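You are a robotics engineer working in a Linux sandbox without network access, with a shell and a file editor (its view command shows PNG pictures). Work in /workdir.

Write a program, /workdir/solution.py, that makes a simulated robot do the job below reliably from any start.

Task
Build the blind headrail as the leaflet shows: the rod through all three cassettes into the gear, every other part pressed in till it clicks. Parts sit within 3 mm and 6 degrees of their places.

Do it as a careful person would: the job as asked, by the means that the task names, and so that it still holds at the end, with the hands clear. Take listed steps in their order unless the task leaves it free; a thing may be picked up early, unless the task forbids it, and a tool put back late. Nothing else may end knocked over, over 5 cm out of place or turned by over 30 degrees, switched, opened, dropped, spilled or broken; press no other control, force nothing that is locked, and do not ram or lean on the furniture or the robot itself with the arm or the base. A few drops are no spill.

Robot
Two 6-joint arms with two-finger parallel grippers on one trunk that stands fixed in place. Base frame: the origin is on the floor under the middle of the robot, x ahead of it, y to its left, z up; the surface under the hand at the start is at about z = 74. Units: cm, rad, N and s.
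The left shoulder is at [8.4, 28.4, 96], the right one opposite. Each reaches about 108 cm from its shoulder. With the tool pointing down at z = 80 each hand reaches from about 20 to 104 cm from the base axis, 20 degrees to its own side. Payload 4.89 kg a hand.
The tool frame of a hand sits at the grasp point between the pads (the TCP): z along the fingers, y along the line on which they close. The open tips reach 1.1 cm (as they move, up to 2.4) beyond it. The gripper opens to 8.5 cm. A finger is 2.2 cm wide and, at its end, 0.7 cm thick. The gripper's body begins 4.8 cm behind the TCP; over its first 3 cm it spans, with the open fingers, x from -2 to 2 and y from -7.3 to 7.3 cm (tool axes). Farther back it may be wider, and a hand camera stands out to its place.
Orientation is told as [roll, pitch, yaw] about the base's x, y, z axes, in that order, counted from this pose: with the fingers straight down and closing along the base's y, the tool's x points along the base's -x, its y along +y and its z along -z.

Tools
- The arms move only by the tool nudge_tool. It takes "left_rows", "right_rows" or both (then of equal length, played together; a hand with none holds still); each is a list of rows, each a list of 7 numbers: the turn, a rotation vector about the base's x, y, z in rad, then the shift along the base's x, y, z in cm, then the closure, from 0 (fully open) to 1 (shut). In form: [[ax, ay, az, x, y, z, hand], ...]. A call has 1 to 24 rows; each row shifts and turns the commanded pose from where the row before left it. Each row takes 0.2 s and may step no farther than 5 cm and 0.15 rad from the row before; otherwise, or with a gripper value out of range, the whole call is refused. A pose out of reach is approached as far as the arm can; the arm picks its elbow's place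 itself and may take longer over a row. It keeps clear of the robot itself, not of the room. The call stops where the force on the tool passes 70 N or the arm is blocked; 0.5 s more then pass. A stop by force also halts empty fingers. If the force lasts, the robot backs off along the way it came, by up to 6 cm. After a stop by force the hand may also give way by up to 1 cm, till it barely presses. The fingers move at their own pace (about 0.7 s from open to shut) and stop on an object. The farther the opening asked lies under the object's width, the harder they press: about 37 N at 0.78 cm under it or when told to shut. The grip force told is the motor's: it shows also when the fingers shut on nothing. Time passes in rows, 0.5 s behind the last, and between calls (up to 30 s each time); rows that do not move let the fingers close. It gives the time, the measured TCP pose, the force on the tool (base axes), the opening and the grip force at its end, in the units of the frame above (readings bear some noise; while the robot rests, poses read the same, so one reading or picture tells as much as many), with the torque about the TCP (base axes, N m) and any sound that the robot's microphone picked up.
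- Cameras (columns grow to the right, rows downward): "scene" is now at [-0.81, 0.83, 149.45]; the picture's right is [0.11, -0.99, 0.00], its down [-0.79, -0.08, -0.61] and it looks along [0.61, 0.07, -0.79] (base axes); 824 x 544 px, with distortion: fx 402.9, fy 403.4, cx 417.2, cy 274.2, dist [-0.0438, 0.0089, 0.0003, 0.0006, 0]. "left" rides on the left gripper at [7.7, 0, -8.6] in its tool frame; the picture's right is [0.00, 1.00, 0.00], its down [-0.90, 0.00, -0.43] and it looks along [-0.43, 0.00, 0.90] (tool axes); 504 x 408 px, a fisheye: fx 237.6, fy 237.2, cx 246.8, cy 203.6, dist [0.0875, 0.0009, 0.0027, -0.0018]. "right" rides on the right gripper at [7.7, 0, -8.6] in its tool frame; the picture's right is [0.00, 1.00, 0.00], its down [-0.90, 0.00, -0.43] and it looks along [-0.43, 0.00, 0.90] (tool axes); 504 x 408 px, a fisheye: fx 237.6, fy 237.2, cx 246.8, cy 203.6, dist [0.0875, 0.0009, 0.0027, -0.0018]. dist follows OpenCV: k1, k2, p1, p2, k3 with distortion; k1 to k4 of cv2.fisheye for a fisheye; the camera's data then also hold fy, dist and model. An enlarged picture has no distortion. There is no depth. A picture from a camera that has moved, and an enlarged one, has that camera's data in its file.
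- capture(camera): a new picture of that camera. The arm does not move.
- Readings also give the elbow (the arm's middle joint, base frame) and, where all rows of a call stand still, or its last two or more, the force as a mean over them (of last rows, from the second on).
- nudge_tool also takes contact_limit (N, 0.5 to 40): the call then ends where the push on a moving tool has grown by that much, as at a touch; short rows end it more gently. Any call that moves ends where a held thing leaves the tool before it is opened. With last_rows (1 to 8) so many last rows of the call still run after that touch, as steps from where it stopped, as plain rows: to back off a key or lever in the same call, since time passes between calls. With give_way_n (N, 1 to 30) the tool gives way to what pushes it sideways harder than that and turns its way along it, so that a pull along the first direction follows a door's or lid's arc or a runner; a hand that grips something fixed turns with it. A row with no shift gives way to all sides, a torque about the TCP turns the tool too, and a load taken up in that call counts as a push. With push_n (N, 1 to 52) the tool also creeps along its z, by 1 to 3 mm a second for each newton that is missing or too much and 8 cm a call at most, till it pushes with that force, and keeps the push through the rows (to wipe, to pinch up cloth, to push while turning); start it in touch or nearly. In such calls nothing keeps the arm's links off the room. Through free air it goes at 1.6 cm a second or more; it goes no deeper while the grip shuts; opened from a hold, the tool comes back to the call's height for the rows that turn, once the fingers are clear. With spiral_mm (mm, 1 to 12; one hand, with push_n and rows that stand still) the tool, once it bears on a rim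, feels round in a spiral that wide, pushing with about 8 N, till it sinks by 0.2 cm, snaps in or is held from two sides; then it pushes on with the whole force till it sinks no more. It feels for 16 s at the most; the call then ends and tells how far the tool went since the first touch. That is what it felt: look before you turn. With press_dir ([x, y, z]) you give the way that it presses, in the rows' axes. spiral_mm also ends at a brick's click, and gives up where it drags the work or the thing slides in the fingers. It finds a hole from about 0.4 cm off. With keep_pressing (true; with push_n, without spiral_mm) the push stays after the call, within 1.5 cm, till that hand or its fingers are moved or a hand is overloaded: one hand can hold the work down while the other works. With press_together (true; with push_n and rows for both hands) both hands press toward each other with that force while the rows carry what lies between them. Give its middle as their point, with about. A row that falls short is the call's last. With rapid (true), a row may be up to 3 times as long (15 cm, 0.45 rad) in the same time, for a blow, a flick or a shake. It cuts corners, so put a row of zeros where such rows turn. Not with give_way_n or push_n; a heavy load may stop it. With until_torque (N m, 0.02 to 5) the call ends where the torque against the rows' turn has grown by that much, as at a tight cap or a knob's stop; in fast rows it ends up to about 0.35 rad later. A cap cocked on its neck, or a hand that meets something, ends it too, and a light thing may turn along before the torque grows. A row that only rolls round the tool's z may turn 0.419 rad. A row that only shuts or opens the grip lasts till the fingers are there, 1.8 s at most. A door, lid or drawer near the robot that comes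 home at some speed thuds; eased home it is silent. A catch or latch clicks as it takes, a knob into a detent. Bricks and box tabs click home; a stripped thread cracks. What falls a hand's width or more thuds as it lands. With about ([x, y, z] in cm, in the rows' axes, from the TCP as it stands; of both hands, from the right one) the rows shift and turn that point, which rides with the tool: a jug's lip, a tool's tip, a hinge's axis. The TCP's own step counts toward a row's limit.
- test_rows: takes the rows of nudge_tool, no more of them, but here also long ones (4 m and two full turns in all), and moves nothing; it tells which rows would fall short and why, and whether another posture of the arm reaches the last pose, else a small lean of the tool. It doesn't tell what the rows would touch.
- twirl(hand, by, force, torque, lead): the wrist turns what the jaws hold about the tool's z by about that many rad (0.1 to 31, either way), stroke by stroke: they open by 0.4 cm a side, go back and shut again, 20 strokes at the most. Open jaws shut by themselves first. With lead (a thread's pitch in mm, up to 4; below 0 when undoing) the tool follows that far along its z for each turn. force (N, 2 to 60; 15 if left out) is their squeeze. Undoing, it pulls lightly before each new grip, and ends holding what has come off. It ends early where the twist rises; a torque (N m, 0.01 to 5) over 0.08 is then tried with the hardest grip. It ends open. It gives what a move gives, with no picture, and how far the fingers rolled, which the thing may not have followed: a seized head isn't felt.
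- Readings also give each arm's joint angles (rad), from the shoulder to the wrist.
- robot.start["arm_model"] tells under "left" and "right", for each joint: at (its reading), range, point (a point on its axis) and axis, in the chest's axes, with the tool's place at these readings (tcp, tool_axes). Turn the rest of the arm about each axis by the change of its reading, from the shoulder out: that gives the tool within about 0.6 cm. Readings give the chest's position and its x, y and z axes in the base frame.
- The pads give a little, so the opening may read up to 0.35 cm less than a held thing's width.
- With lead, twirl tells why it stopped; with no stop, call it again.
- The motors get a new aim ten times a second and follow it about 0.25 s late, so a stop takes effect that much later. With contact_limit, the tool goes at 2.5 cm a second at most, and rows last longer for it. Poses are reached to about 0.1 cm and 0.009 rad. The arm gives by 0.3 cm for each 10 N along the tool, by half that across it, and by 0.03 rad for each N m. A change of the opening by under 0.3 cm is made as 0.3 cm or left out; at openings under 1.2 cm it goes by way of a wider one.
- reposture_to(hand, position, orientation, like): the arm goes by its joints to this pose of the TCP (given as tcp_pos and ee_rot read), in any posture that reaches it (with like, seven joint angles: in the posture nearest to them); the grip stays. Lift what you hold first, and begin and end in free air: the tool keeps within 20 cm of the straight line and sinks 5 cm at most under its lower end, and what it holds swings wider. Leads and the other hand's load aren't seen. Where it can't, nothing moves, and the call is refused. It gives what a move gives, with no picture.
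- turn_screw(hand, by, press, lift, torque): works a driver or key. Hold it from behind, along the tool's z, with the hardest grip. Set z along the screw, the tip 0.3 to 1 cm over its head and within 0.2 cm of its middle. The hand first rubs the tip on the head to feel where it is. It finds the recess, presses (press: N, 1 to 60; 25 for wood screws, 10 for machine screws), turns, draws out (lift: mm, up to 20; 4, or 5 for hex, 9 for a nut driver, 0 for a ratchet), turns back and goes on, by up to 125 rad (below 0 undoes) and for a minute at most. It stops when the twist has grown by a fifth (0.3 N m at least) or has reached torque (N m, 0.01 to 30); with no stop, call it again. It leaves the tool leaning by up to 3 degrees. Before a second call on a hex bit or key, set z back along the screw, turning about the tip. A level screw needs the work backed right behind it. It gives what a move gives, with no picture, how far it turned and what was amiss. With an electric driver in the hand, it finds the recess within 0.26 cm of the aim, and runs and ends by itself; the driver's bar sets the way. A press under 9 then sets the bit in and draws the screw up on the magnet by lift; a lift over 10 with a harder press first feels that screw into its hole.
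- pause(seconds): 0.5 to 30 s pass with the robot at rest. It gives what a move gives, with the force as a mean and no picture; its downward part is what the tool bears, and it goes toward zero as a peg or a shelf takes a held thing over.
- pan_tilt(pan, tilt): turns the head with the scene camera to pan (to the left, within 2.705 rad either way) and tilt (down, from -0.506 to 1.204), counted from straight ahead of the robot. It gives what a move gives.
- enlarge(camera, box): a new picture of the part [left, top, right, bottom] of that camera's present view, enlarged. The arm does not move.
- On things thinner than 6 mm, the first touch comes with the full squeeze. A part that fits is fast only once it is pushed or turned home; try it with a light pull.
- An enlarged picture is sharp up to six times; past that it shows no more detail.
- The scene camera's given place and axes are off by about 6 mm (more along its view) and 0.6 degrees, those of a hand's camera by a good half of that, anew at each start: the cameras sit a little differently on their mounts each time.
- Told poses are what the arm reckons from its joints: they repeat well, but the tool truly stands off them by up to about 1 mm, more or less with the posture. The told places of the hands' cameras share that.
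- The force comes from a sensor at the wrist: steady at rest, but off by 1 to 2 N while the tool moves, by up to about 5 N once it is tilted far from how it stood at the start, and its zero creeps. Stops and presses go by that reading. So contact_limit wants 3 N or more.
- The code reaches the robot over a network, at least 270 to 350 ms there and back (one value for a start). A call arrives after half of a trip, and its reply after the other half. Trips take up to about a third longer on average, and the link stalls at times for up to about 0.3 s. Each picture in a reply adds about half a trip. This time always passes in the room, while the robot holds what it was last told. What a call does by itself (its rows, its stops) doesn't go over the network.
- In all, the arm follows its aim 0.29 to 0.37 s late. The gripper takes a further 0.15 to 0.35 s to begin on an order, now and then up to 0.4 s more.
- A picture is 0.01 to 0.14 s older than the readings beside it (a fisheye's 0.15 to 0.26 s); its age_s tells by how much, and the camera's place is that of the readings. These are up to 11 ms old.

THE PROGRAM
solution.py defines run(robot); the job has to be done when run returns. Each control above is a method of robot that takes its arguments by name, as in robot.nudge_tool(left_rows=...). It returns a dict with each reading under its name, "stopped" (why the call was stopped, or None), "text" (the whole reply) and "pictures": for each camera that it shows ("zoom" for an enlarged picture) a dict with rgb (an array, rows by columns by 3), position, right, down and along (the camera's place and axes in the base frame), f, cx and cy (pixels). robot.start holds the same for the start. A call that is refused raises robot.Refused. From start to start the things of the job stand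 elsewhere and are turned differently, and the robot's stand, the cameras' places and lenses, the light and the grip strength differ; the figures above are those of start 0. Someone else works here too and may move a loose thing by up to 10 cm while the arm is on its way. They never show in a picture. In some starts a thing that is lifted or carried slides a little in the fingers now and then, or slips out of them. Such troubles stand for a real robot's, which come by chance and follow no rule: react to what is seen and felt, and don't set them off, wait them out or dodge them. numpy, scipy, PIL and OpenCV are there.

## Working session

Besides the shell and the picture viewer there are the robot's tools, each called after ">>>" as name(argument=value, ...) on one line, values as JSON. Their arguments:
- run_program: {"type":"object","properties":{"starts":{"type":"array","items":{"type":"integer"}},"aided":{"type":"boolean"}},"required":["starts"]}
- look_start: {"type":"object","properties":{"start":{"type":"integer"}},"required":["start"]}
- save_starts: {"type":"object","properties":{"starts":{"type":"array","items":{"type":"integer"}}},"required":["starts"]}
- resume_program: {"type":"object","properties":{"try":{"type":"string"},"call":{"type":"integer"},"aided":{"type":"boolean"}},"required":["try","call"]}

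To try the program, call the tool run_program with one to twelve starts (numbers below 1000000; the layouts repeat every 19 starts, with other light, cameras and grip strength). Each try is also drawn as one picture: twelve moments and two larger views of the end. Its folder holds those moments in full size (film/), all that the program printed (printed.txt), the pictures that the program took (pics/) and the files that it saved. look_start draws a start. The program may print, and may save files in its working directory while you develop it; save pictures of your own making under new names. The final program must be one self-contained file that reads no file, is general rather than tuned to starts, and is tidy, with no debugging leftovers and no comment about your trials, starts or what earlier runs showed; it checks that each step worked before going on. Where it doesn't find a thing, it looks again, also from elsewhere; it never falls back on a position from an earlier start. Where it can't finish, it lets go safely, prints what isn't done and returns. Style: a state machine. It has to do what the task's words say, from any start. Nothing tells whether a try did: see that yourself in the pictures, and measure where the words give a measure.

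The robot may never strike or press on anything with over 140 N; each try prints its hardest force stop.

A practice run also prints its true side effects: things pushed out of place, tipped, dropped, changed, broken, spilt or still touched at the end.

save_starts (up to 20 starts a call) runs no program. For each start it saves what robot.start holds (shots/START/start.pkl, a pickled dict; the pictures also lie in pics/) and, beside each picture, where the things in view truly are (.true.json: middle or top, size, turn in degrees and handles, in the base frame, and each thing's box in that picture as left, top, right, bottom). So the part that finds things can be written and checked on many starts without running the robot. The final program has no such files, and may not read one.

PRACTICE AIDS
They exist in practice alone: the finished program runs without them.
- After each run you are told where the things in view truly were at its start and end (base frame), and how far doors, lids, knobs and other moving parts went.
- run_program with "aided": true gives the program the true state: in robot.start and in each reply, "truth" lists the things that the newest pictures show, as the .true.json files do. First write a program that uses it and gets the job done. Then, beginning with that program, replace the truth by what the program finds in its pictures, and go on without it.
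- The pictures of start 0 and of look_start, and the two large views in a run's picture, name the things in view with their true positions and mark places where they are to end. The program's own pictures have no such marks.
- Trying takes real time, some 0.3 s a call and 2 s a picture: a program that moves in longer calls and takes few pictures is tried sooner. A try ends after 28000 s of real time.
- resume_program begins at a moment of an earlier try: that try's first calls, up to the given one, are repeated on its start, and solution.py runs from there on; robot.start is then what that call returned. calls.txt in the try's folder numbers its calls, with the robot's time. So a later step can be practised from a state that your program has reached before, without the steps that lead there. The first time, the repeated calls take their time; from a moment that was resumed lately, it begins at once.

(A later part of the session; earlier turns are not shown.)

```bash
cd /workdir && wc -l src/* && cat build.sh
```

```text
   121 src/a_geom.py
    76 src/b_shape.py
   270 src/c_view.py
   164 src/d_models.py
   136 src/e_hand.py
   219 src/f_arm.py
   393 src/g_find.py
   166 src/h_bench.py
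   732 src/j_job.py
     2 src/z_run.py
  2279 total
#!/bin/bash
# build.sh            : final file
# build.sh dev [RESUME-expr] [STOP-expr] : dev build with logger, traces and checkpoints
cd /workdir
if [ "$1" = dev ]; then { cat src/[a-y]_*.py exp/logger.py exp/full.py; echo "RESUME=${2:-None}"; echo "STOP=${3:-None}"; } > solution.py
elif [ -n "$1" ]; then cat src/[a-y]_*.py exp/logger.py $1 > solution.py; else cat src/[a-z]_*.py > solution.py; fi
python3 -m py_compile solution.py
```

```bash
cd /workdir && cat src/a_geom.py src/b_shape.py src/c_view.py src/d_models.py
```

```text
import enum
import functools
import itertools
from dataclasses import dataclass

import cv2
import numpy as np
from scipy.optimize import least_squares
from scipy.spatial.transform import Rotation

# ----------------------------------------------------------------------------------------------
# Geometry. A pose is a 4 x 4 matrix; lengths are in cm.
# ----------------------------------------------------------------------------------------------

X, Y, Z = np.eye(3)


def pose(R=None, p=None):
    T = np.eye(4)
    if R is not None:
        T[:3, :3] = R
    if p is not None:
        T[:3, 3] = p
    return T


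def rot(axis, degrees):
    return Rotation.from_rotvec(np.asarray(axis, float) * np.radians(degrees)).as_matrix()


def rotvec(R):
    return Rotation.from_matrix(R[:3, :3]).as_rotvec()


def twist(v):
    """The pose for a shift v[:3] and a rotation vector v[3:]."""
    return pose(cv2.Rodrigues(np.array(v[3:6], float))[0], v[:3])


def inv(T):
    return pose(T[:3, :3].T, -T[:3, :3].T @ T[:3, 3])


def apply(T, points):
    return np.asarray(points, float) @ T[:3, :3].T + T[:3, 3]


def shifted(T, d):
    return pose(T[:3, :3], T[:3, 3] + d)


def turned(T, axis, degrees):
    """The pose turned about its own origin; the axis is given in the outer frame."""
    return pose(rot(axis, degrees) @ T[:3, :3], T[:3, 3])


def distance(A, B):
    return float(np.linalg.norm(A[:3, 3] - B[:3, 3]))


def unit(v):
    v = np.asarray(v, float)
    return v / np.maximum(np.linalg.norm(v, axis=-1, keepdims=True), 1e-9)


def angle(a, b):
    """The angle between two directions, in degrees."""
    return float(np.degrees(np.arccos(np.clip(unit(a) @ unit(b), -1, 1))))


def heading(v):
    return float(np.degrees(np.arctan2(v[1], v[0])))


def turn_between(A, B):
    """The angle between two orientations, in degrees."""
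    return float(np.degrees(np.linalg.norm(rotvec(A[:3, :3].T @ B[:3, :3]))))


def aligning(a, b):
    """The least rotation that takes direction a to direction b."""
    return rot(unit(np.cross(a, b)), angle(a, b))


def nearest_axis(v):
    k = np.abs(v).argmax()
    return np.eye(3)[k] * np.sign(v[k])


def standing_on(up):
    """A rotation that makes a thing's own direction up point upward."""
    return aligning(up, Z) if up @ Z > -0.9 else rot(X, 180)


def cube(half):
    return np.full(3, -half), np.full(3, half)


def corners(box):
    return np.array(list(itertools.product(*zip(*box))), float)


def box_distance(points, T, box):
    """The signed distance of points from a box (low corner, high corner) at pose T."""
    low, high = np.asarray(box, float)
    q = np.abs(apply(inv(T), points) - (low + high) / 2) - (high - low) / 2
    return np.linalg.norm(np.maximum(q, 0), axis=-1) + np.minimum(q.max(-1), 0)


def hidden_by(eye, points, boxes, shrink=0.03):
    """Which points are hidden from the eye by one of the boxes (all in one frame)."""
    hidden = np.zeros(len(points), bool)
    ray = points - eye
    ray = np.where(np.abs(ray) < 1e-9, 1e-9, ray)
    for low, high in boxes:
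        a = (np.add(low, shrink) - eye) / ray
        b = (np.subtract(high, shrink) - eye) / ray
        enter, leave = np.minimum(a, b).max(1), np.maximum(a, b).min(1)
        hidden |= (enter < leave) & (enter < 1) & (leave > 0)
    return hidden


# ----------------------------------------------------------------------------------------------
# Shapes: solid boxes, and points along the edges and marks that a camera can see.
# ----------------------------------------------------------------------------------------------

class Shape:
    """Each edge point has a tangent, the normals of its two faces and a rounding radius."""

    def __init__(self, spacing=0.2):
        self.spacing = spacing
        self.solid, self.boxes = [], []
        self.samples = np.zeros((0, 13))

    def add(self, points, tangents, face_a, face_b, radius=0.0):
        n = len(points)
        columns = [np.broadcast_to(c, (n, 3)) for c in (points, tangents, face_a, face_b)]
        self.samples = np.vstack([self.samples, np.hstack(columns + [np.full((n, 1), radius)])])

    def line(self, a, b, face_a, face_b=None, radius=0.0):
        a, b = np.array(a, float), np.array(b, float)
        n = max(1, round(np.linalg.norm(b - a) / self.spacing))
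        points = a + (np.arange(n)[:, None] + 0.5) / n * (b - a)
        self.add(points, unit(b - a), face_a, face_a if face_b is None else face_b, radius)

    def box(self, low, high, radius=0.0, edges=True):
        self.solid.append((low, high))
        self.boxes.append((np.add(low, radius), np.subtract(high, radius)))
        span = np.array(self.boxes[-1])
        for along in range(3 if edges else 0):
            j, k = (along + 1) % 3, (along + 2) % 3
            for side_j, side_k in itertools.product((0, 1), repeat=2):
                a, b = span.copy()
                a[j] = b[j] = span[side_j, j]
                a[k] = b[k] = span[side_k, k]
                self.line(a, b, np.eye(3)[j] * (2 * side_j - 1), np.eye(3)[k] * (2 * side_k - 1),
                          radius)

    def circle(self, centre, normal, radius, count):
        u = np.roll(normal, 1)
        v = np.cross(normal, u)
        t = np.linspace(0, 2 * np.pi, count, False)[:, None]
        self.add(centre + radius * (np.cos(t) * u + np.sin(t) * v),
                 np.cos(t) * v - np.sin(t) * u, normal, normal)

    def rectangle(self, centre, normal, half_u, half_v):
        ring = [np.add(centre, a * np.array(half_u) + b * np.array(half_v))
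                for a, b in ((1, 1), (1, -1), (-1, -1), (-1, 1))]
        for a, b in zip(ring, ring[1:] + ring[:1]):
            self.line(a, b, normal)

    def joined(self, other, offset):
        """This shape with another one fixed to it."""
        shape = Shape(self.spacing)
        shape.samples = np.vstack([self.samples, other.samples + np.pad(offset, (0, 10))])
        shape.boxes = self.boxes + [np.add(box, offset) for box in other.boxes]
        return shape

    def crosswise(self):
        """Only those edges that tell the shape's place along its x."""
        shape = Shape(self.spacing)
        shape.samples, shape.boxes = self.samples[np.abs(self.samples[:, 3]) < 0.7], self.boxes
        return shape

    def seen_from(self, eye):
        """The edge points and tangents that show from a point in the shape's frame."""
        points, tangents, face_a, face_b, radius = np.split(self.samples, [3, 6, 9, 12], axis=1)
        sight = unit(eye - points)
        a, b = (sight * face_a).sum(1), (sight * face_b).sum(1)
        shows = np.where(radius[:, 0] > 0.1, a * b < 0, np.maximum(a, b) > 0.12)
        shows &= np.abs((sight * tangents).sum(1)) < 0.97
        outward = unit(np.where((a * b < 0)[:, None], np.cross(tangents, sight), face_a + face_b))
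        outward *= np.sign((outward * (face_a + face_b)).sum(1, keepdims=True))
        points = (points + radius * outward)[shows]
        free = ~hidden_by(eye, points, self.boxes)
        return points[free], tangents[shows][free]


# ----------------------------------------------------------------------------------------------
# Pictures, and fitting a shape's edges to them.
# ----------------------------------------------------------------------------------------------

DIRECTIONS = 8


def camera_pose(picture):
    axes = np.column_stack([picture[k] for k in ("right", "down", "along")])
    return pose(Rotation.from_matrix(axes).as_matrix(), picture["position"])


def sample(image, uv):
    uv = uv.astype(np.float32)
    flat = uv.reshape(-1, uv.shape[-2], 2)
    values = cv2.remap(image, flat[..., 0], flat[..., 1], cv2.INTER_LINEAR)
    return values.reshape(uv.shape[:-1] + image.shape[2:])


class View:
    """An enlarged (pinhole) picture. blinds are (pose, boxes) of things that hide others."""

    def __init__(self, picture, correction, blinds=()):
        self.rgb = np.asarray(picture["rgb"])[..., :3]
        self.told = camera_pose(picture)
        self.pose = self.told @ correction
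        self.f = picture["f"]
        self.centre = np.array([picture["cx"], picture["cy"]]) - 0.5
        self.size = np.array(self.rgb.shape[1::-1])
        self.blinds = list(blinds)
        self.smooth = cv2.GaussianBlur(self.rgb.astype(np.float32), (0, 0), 1.1)
        level = np.sqrt(cv2.GaussianBlur(self.smooth.mean(2), (0, 0), 8) + 10)[..., None]
        self.gradient = [cv2.Sobel(self.smooth, cv2.CV_32F, *d) / level for d in ((1, 0), (0, 1))]
        self.noise = max(float(np.median(np.linalg.norm(self.gradient[0], axis=2))), 0.35)
        self.maps = {}

    @property
    def eye(self):
        return self.pose[:3, 3]

    def project(self, points, camera=None):
        q = apply(inv(self.pose if camera is None else camera), points)
        return self.centre + self.f * q[..., :2] / np.maximum(q[..., 2:], 1e-3)

    def rays(self, uv):
        xy = (np.asarray(uv, float) - self.centre) / self.f
        return np.concatenate([xy, np.ones_like(xy[..., :1])], -1) @ self.pose[:3, :3].T

    def on_plane(self, uv, z):
        rays = self.rays(uv)
        return self.eye + rays * ((z - self.eye[2]) / rays[..., 2:])

    def scale(self, point):
        """Pixels per cm at a point."""
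        return self.f / max((point - self.eye) @ self.pose[:3, 2], 1.0)

    def shows(self, points, border=3):
        uv = self.project(points)
        free = ((uv > border) & (uv < self.size - 1 - border)).all(-1)
        for T, boxes in self.blinds:
            free &= ~hidden_by(apply(inv(T), self.eye), apply(inv(T), points), boxes, 0.0)
        return free

    def edges(self, shape, T, border=3):
        """The visible edge points of a shape: own coordinates, pixels and normals in the picture."""
        points, tangents = shape.seen_from(apply(inv(T), self.eye))
        free = self.shows(apply(T, points), border)
        points, tangents = points[free], tangents[free]
        uv = self.project(apply(T, points))
        along = unit(self.project(apply(T, points + 0.02 * tangents)) - uv)
        return points, uv, along[:, ::-1] * (1, -1)

    def contrast(self, uv, normals, offsets):
        """How strong an edge of the right direction is, in units of the noise, beside each point."""
        along = normals[:, ::-1] * (1, -1)
        line = uv[:, None] + offsets[None, :, None] * normals[:, None]
        gx, gy = (sum(sample(g, line + step * along[:, None]) for step in (-2.5, 0, 2.5))
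                  for g in self.gradient)
        right, wrong = (np.linalg.norm(gx * d[:, None, :1] + gy * d[:, None, 1:], axis=2)
                        for d in (normals, along))
        return np.maximum(right - 1.5 * np.maximum(wrong - 3 * self.noise, 0), 0) / (3 * self.noise)

    def edge_maps(self, shrink):
        """For each of the edge directions, a smaller picture of where such an edge is near."""
        if shrink not in self.maps:
            small = cv2.GaussianBlur(self.rgb.astype(np.float32), (0, 0), 0.8 * shrink)
            small = np.sqrt(cv2.resize(small, None, fx=1 / shrink, fy=1 / shrink) + 10)
            gx, gy = (cv2.Sobel(small, cv2.CV_32F, *d) for d in ((1, 0), (0, 1)))
            across = [np.linalg.norm(float(np.cos(a)) * gx + float(np.sin(a)) * gy, axis=2)
                      for a in np.arange(DIRECTIONS) * np.pi / DIRECTIONS]
            noise = max(float(np.median(across[0])), 0.1)
            disc = cv2.getStructuringElement(cv2.MORPH_ELLIPSE, (3, 3))
            maps = []
            for k, c in enumerate(across):
                pure = (c ** 2 / (c ** 2 + across[k - DIRECTIONS // 2] ** 2 + 1e-9)) ** 4
                sharp = np.maximum(c - 0.8 * cv2.GaussianBlur(c, (0, 0), 3), 0) / noise
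                maps.append(cv2.GaussianBlur(cv2.dilate(evidence(sharp) * pure, disc), (0, 0), 0.8))
            self.maps[shrink] = np.pad(maps, ((0, 0), (0, 1), (0, 1)), constant_values=0.2)
        return self.maps[shrink]

    def colours(self):
        """Pictures of how strongly each point has a colour, against the picture's usual tint."""
        logs = np.log(self.smooth + 8)
        logs -= np.median((logs - logs.mean(2, keepdims=True))[::4, ::4], axis=(0, 1))
        r, g, b = np.moveaxis(logs, 2, 0)
        yellow = 2 * g - r - b
        return {"blue": np.minimum(b - r - 0.1, 1.5 * (b - g)),
                "red": r - np.maximum(g, b) - np.maximum(g - b, 0),
                "brass": np.minimum(yellow - cv2.blur(yellow, (31, 31)) + 0.2, g - b - 0.05)}


@dataclass
class Matches:
    """Edge points of a shape, and the lines on which a view shows them."""
    view: View
    points: np.ndarray
    uv: np.ndarray
    normals: np.ndarray
    weights: np.ndarray

    def misses(self, T, camera=None):
        return ((self.view.project(apply(T, self.points), camera) - self.uv) * self.normals).sum(1)


def evidence(contrast):
    """From 0 for noise to 1 for a clear edge."""
    return contrast ** 2 / (contrast ** 2 + 9.0)


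def match(view, shape, T, reach):
    """Finds for each edge point the best edge within reach (cm)."""
    points, uv, normals = view.edges(shape, T)
    if len(points) < 4:
        return None
    half = int(np.clip(reach * view.scale(apply(T, points.mean(0))), 2, 30)) + 1
    offsets = np.arange(-half, half + 1.0)
    contrast = view.contrast(uv, normals, offsets)
    inner = contrast[:, 1:-1]
    peaks = (inner >= contrast[:, :-2]) & (inner > contrast[:, 2:])
    merit = peaks * evidence(inner) * inner ** 0.2 * np.exp(-0.9 * (offsets[1:-1] / half) ** 2)
    rows, best = np.arange(len(uv)), merit.argmax(1)
    a, b, c = (contrast[rows, best + k] for k in range(3))
    found = offsets[best + 1] + np.clip((a - c) / np.minimum(2 * (a - 2 * b + c), -1e-6), -0.5, 0.5)
    return Matches(view, points, uv + found[:, None] * normals, normals,
                   evidence(b) * peaks[rows, best])


def refine(views, shape, T, spread, reaches=(0.4, 0.25, 0.15, 0.08), frame=None):
    """Fits a pose. spread: how far it may go along (cm) and about (rad) the axes of frame."""
    axes = np.eye(3) if frame is None else frame[:3, :3]
    spread = np.asarray(spread, float)

    def moved(v):
        v = v * spread
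        return pose(cv2.Rodrigues(axes @ v[3:])[0] @ T[:3, :3], T[:3, 3] + axes @ v[:3])

    v = np.zeros(6)
    for reach in reaches:
        found = [m for m in (match(view, shape, moved(v), reach) for view in views) if m]
        if not found:
            break
        soft = np.concatenate([np.full(len(m.uv), max(0.7, reach * m.view.scale(T[:3, 3]) / 4))
                               for m in found])
        weights = np.concatenate([m.weights for m in found]) / soft ** 2 / 4

        def misses(v):
            at = moved(v)
            return np.concatenate([m.misses(at) for m in found])

        now = misses(v)
        slope = np.column_stack([(misses(v + 1e-2 * e) - now) / 1e-2 for e in np.eye(6)])
        step = np.zeros(6)
        for _ in range(4):
            w = weights / (1 + ((now + slope @ step) / soft) ** 2) ** 2
            step = -np.linalg.solve((slope.T * w) @ slope + np.eye(6), (slope.T * w) @ now + v)
        v = v + step
    return moved(v)


def edge_evidence(views, shape, T):
    """For each visible edge point of the shape, how clearly the views show an edge there."""
    values = [np.zeros(0)]
    for view in views:
        points, uv, normals = view.edges(shape, T)
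        if len(uv) >= 4:
            step = max(1.0, 0.03 * view.scale(apply(T, points.mean(0))))
            contrast = view.contrast(uv, normals, step * np.array([-1.0, 0, 1, -2, 2, -4, 4]))
            on, near, beside = contrast[:, :3].max(1), contrast[:, 3:5].max(1), contrast[:, 5:].min(1)
            values.append(evidence(np.maximum(on - beside, 0)) * (on >= 0.7 * near))
    return np.concatenate(values)


def support(views, shape, T):
    """The share of the shape's visible edge points that lie on an edge in the views."""
    values = edge_evidence(views, shape, T)
    return float(values.sum() / (len(values) + 10))


def merit(views, shape, T):
    """How much of the views a pose explains, less what it claims in vain."""
    return float((edge_evidence(views, shape, T) - 0.4).sum())


def grid(centre, half, step):
    """Level points round a centre, up to half (one value, or one for x and one for y) away."""
    xs, ys = (np.arange(-round(h / step), round(h / step) + 1) * step for h in np.broadcast_to(half, 2))
    return np.array([(x, y, 0) for x in xs for y in ys]) + centre


def search(view, shape, seeds, shifts, step):
    """Tries each seed pose at each shift (step cm apart). Gives (score, pose) a seed, best first."""
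    scale = view.scale(view.on_plane(view.size / 2, seeds[0][2, 3]))
    shrink = int(np.clip(round(scale * step / 2.2), 1, 8))
    maps = view.edge_maps(shrink)
    limit = np.array(maps.shape[:0:-1]) - 1
    to_camera = inv(view.pose)
    moves = (shifts @ to_camera[:3, :3].T).astype(np.float32)
    beyond = np.abs(shifts).max() * scale
    found = []
    for T in seeds:
        points, _, normals = view.edges(shape, T, -beyond)
        every = len(points) // 100 + 1
        points, normals = points[::every], normals[::every]
        bins = np.rint(np.arctan2(normals[:, 1], normals[:, 0]) * DIRECTIONS / np.pi).astype(int)
        q = apply(to_camera @ T, points).astype(np.float32)
        gain = np.float32(view.f / shrink) / np.maximum(moves[:, 2:] + q[:, 2], 1)
        u, v = (np.clip((moves[:, k:k + 1] + q[:, k]) * gain + np.float32((view.centre[k] + 0.5) / shrink + 1),
                        0, limit[k] + 1).astype(np.int32) - 1 for k in (0, 1))
        scores = maps[bins % DIRECTIONS, v, u].sum(1) / (len(points) + 5)
        found.append((float(scores.max()), shifted(T, shifts[scores.argmax()])))
    return sorted(found, key=lambda item: -item[0])


def adjust(views, things, spread, reaches):
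    """Fits a camera's error together with the poses of things: (shape, pose, spread) each.

    Gives the camera's correction and the poses; the views are corrected too."""
    first = inv(views[0].told) @ views[0].pose
    scale = np.concatenate([spread] + [s for _, _, s in things])

    def unpack(v):
        steps = [twist(step) for step in (v * scale).reshape(-1, 6)]
        return first @ steps[0], [T @ step for (_, T, _), step in zip(things, steps[1:])]

    v = np.zeros(len(scale))
    for reach, slack in reaches:
        correction, poses = unpack(v)
        found = []
        for view, (k, (shape, _, _)) in itertools.product(views, enumerate(things)):
            view.pose, T = view.told @ correction, poses[k]
            if slack:
                shifts = grid(np.zeros(3), slack, reach)
                T = refine([view], shape, search(view, shape, [T], shifts, reach)[0][1],
                           [0.3, 0.3, 0.3, 0.01, 0.01, 0.01], (reach, reach))
            found += [(k, m) for m in [match(view, shape, T, reach)] if m]

        def misses(v):
            correction, poses = unpack(v)
            return np.concatenate([m.misses(poses[k], m.view.told @ correction) * np.sqrt(m.weights)
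                                   for k, m in found] + [v, v])

        v = least_squares(misses, v, loss="soft_l1", max_nfev=30).x
    correction, poses = unpack(v)
    for view in views:
        view.pose = view.told @ correction
    return correction, poses


# ----------------------------------------------------------------------------------------------
# The things of the job. The channel's frame: origin under its middle, x from the gear's end to
# the plug's end, z up. A part's frame: origin in its middle, axes as when it is mounted.
# ----------------------------------------------------------------------------------------------

TABLE_HEIGHT, BOARD_THICKNESS = 74.0, 0.9
BOARD_HALF = np.array([43.0, 16.0])
ROD_RESTS = [((x - 0.5, -11.7, 0), (x + 0.5, -7.3, 1.2)) for x in (-15.0, 9.0)]
CHANNEL_HALF_LENGTH, CHANNEL_HALF_WIDTH = 18.0, 1.695
WALL_THICKNESS, WALL_TOP, FLOOR_TOP = 0.228, 3.15, 0.25
GEAR_SEAT, CASSETTE_SEATS, PLUG_SEAT, CLIP_SEATS = -17.75, (-11.2, 0.0, 11.2), 16.9, (-5.6, 5.6)
ROD_HALF_LENGTH, ROD_HALF_WIDTH, ROD_HEIGHT = 16.6, 0.25, 1.95
LEAFLET_SIZE, LEAFLET_LEAN = (42.0, 29.7), 27.0
PLUG_CHAMFER = 0.13


def board_shape():
    """The frame of the board: origin on top of its middle, x along it."""
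    shape = Shape(0.6)
    for rim in (0.0, 0.8):
        shape.rectangle((0, 0, 0), Z, (BOARD_HALF[0] - rim) * X, (BOARD_HALF[1] - rim) * Y)
    return shape


def leaflet_shape():
    """The frame of the leaflet: origin on the table under its lower edge, x to its back."""
    shape = Shape(1.0)
    lean = rot(Y, LEAFLET_LEAN)
    up = lean @ Z * LEAFLET_SIZE[1] / 2
    shape.rectangle(up, lean @ -X, LEAFLET_SIZE[0] / 2 * Y, up)
    return shape


def channel_shape():
    shape = Shape(0.2)
    end, outer = CHANNEL_HALF_LENGTH, CHANNEL_HALF_WIDTH
    inner = outer - WALL_THICKNESS
    shape.box((-end, -outer, 0), (end, outer, FLOOR_TOP), edges=False)
    for side in (-1, 1):
        low, high = sorted((side * inner, side * outer))
        shape.box((-end, low, 0), (end, high, WALL_TOP), edges=False)
        for y in (low, high):
            for a, b in ((-end, -7.2), (-4.0, 4.0), (7.2, end)):
                shape.line((a, y, WALL_TOP), (b, y, WALL_TOP), Z)
            for x in (-end, end):
                shape.line((x, y, 0.5), (x, y, WALL_TOP - 0.2), np.sign(x) * X)
        for x in (-end, end):
            shape.add([(x, y, WALL_TOP) for y in np.linspace(low, high, 5)[1:-1]], Y, Z, Z)
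        for seat, way, face in itertools.product(CLIP_SEATS, (-1, 1), (-1, 1)):
            at = (seat + way, (low + high) / 2 + face * WALL_THICKNESS / 2)
            shape.add([(*at, WALL_TOP - down) for down in (0.12, 0.24, 0.36)], Z, face * Y, face * Y)
        shape.line((side * end, -1.2, FLOOR_TOP), (side * end, 1.2, FLOOR_TOP), Z)
        shape.line((side * end, -1.5, 0), (side * end, 1.5, 0), side * X)
    for x in CASSETTE_SEATS:
        shape.circle((x, 0, FLOOR_TOP), Z, 0.39, 24)
    return shape


def ribs_shape():
    """What only a close view shows of the channel: the ribs on its floor and the ends of the dark marks."""
    shape = Shape(0.25)
    middle = CHANNEL_HALF_WIDTH - WALL_THICKNESS / 2
    for way in (-1, 1):
        for seat, x in itertools.product(CASSETTE_SEATS, (2.86, 3.08)):
            shape.line((seat + way * x, -1.1, 0.65), (seat + way * x, 1.1, 0.65), Z)
        for seat, side in itertools.product(CLIP_SEATS, (-1, 1)):
            shape.add([(seat + way, side * middle + y, WALL_TOP + 0.03) for y in np.linspace(-0.06, 0.06, 4)], Y, Z, Z)
    return shape


def rod_shape():
    shape = Shape(0.3)
    half = np.array([ROD_HALF_LENGTH, ROD_HALF_WIDTH, ROD_HALF_WIDTH])
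    shape.box(-half, half)
    for end in (-1, 1):
        ends = Shape(0.06)
        ends.rectangle(end * half * X, end * X, half * Y, half * Z)
        ends.samples[:, 9:12] = np.round(ends.samples[:, :3] / half * (0, 0.55, 0.55))
        shape.samples = np.vstack([shape.samples, ends.samples])
    return shape


def gear_shape():
    shape = Shape()
    shape.box((-0.25, -1.4, -2.3), (1.75, 1.4, 2.3))
    shape.box((-1.72, -1.68, -2.28), (-0.36, 1.68, 2.28), radius=0.3)
    shape.circle((-1.78, 0, -0.6), -X, 1.1, 36)
    shape.rectangle((1.75, 0, -0.6), X, 0.5 * Y, 0.5 * Z)
    return shape


def cassette_shape():
    shape = Shape()
    shape.box((-2.6, -1.4, -2.1), (2.6, 1.4, 2.1))
    shape.rectangle((0, 0, 2.1), Z, 1.85 * X, 1.04 * Y)
    for end in (-1, 1):
        shape.rectangle((2.6 * end, 0, -0.4), end * X, 0.47 * Y, 0.47 * Z)
    return shape


def plug_shape():
    shape = Shape(0.15)
    shape.box((-0.9, -1.4, -2.2), (0.9, 1.4, 2.2), radius=0.08)
    return shape


def clip_shape():
    shape = Shape(0.15)
    shape.box((-1, -1.975, 0.6), (1, 1.975, 0.8), edges=False)
    shape.rectangle((0, 0, 0.79), Z, 0.97 * X, 1.915 * Y)
    for side in (-1, 1):
        low, high = sorted((side * 1.75, side * 1.96))
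        shape.box((-1, low, -0.8), (1, high, 0.6), edges=False)
        shape.circle((0, 0.8 * side, 0.83), Z, 0.235, 14)
        shape.line((-1, 1.96 * side, -0.8), (1, 1.96 * side, -0.8), side * Y, -Z)
        shape.line((side, -1.7, 0.62), (side, 1.7, 0.62), side * X, -Z)
        for end in (-1, 1):
            shape.line((end, 1.96 * side, -0.8), (end, 1.96 * side, 0.6), side * Y, end * X)
            shape.line((end, 1.75 * side, -0.3), (end, 1.75 * side, 0.6), -side * Y, end * X)
    return shape


@dataclass(eq=False)
class Kind:
    """A kind of part. ups: which way is up, in its own axes, where it lies on a level top."""
    name: str
    shape: Shape
    half: np.ndarray
    colour: str
    ups: tuple
    seat_height: float
    two_way: bool = True
    grip_width: float = 2.8
    grip_depth: float = 1.05
    grip_shift: float = 0.0
    entry_shift: float = 0.0
    tight: bool = False
    press_opening: float = 0.0

    @property
    def box(self):
        return -self.half, self.half

    def drop(self, R):
        """How far its lowest point is under its middle, when it is turned by R."""
        return -min((corners(box) @ R[2]).min() for box in self.shape.solid)

    def twins(self, T):
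        """The poses that can't be told from T."""
        return [T, T @ pose(rot(Z, 180))] if self.two_way else [T]


GEAR = Kind("gear", gear_shape(), np.array([1.77, 1.68, 2.3]), "dark",
            (rot(Z, 7.6) @ Y, rot(Z, -7.6) @ -Y, Z, -Z, X, -X), 2.55,
            two_way=False, grip_shift=1.1, entry_shift=-0.25)
CASSETTE = Kind("cassette", cassette_shape(), np.array([2.6, 1.4, 2.1]), "blue", (Y, Z, -Z, X), 2.35,
                press_opening=2.0)
PLUG = Kind("plug", plug_shape(), np.array([0.9, 1.4, 2.2]), "red", (X, Y, Z), 2.45, entry_shift=0.08, tight=True)
CLIP = Kind("clip", clip_shape(), np.array([1.0, 1.975, 0.8]), "grey", (Z, -Z, X, Y), 2.55,
            grip_width=3.95, grip_depth=1.2)
KINDS = (GEAR, CASSETTE, PLUG, CLIP)
BOARD, LEAFLET, CHANNEL, RIBS, ROD = board_shape(), leaflet_shape(), channel_shape(), ribs_shape(), rod_shape()
```

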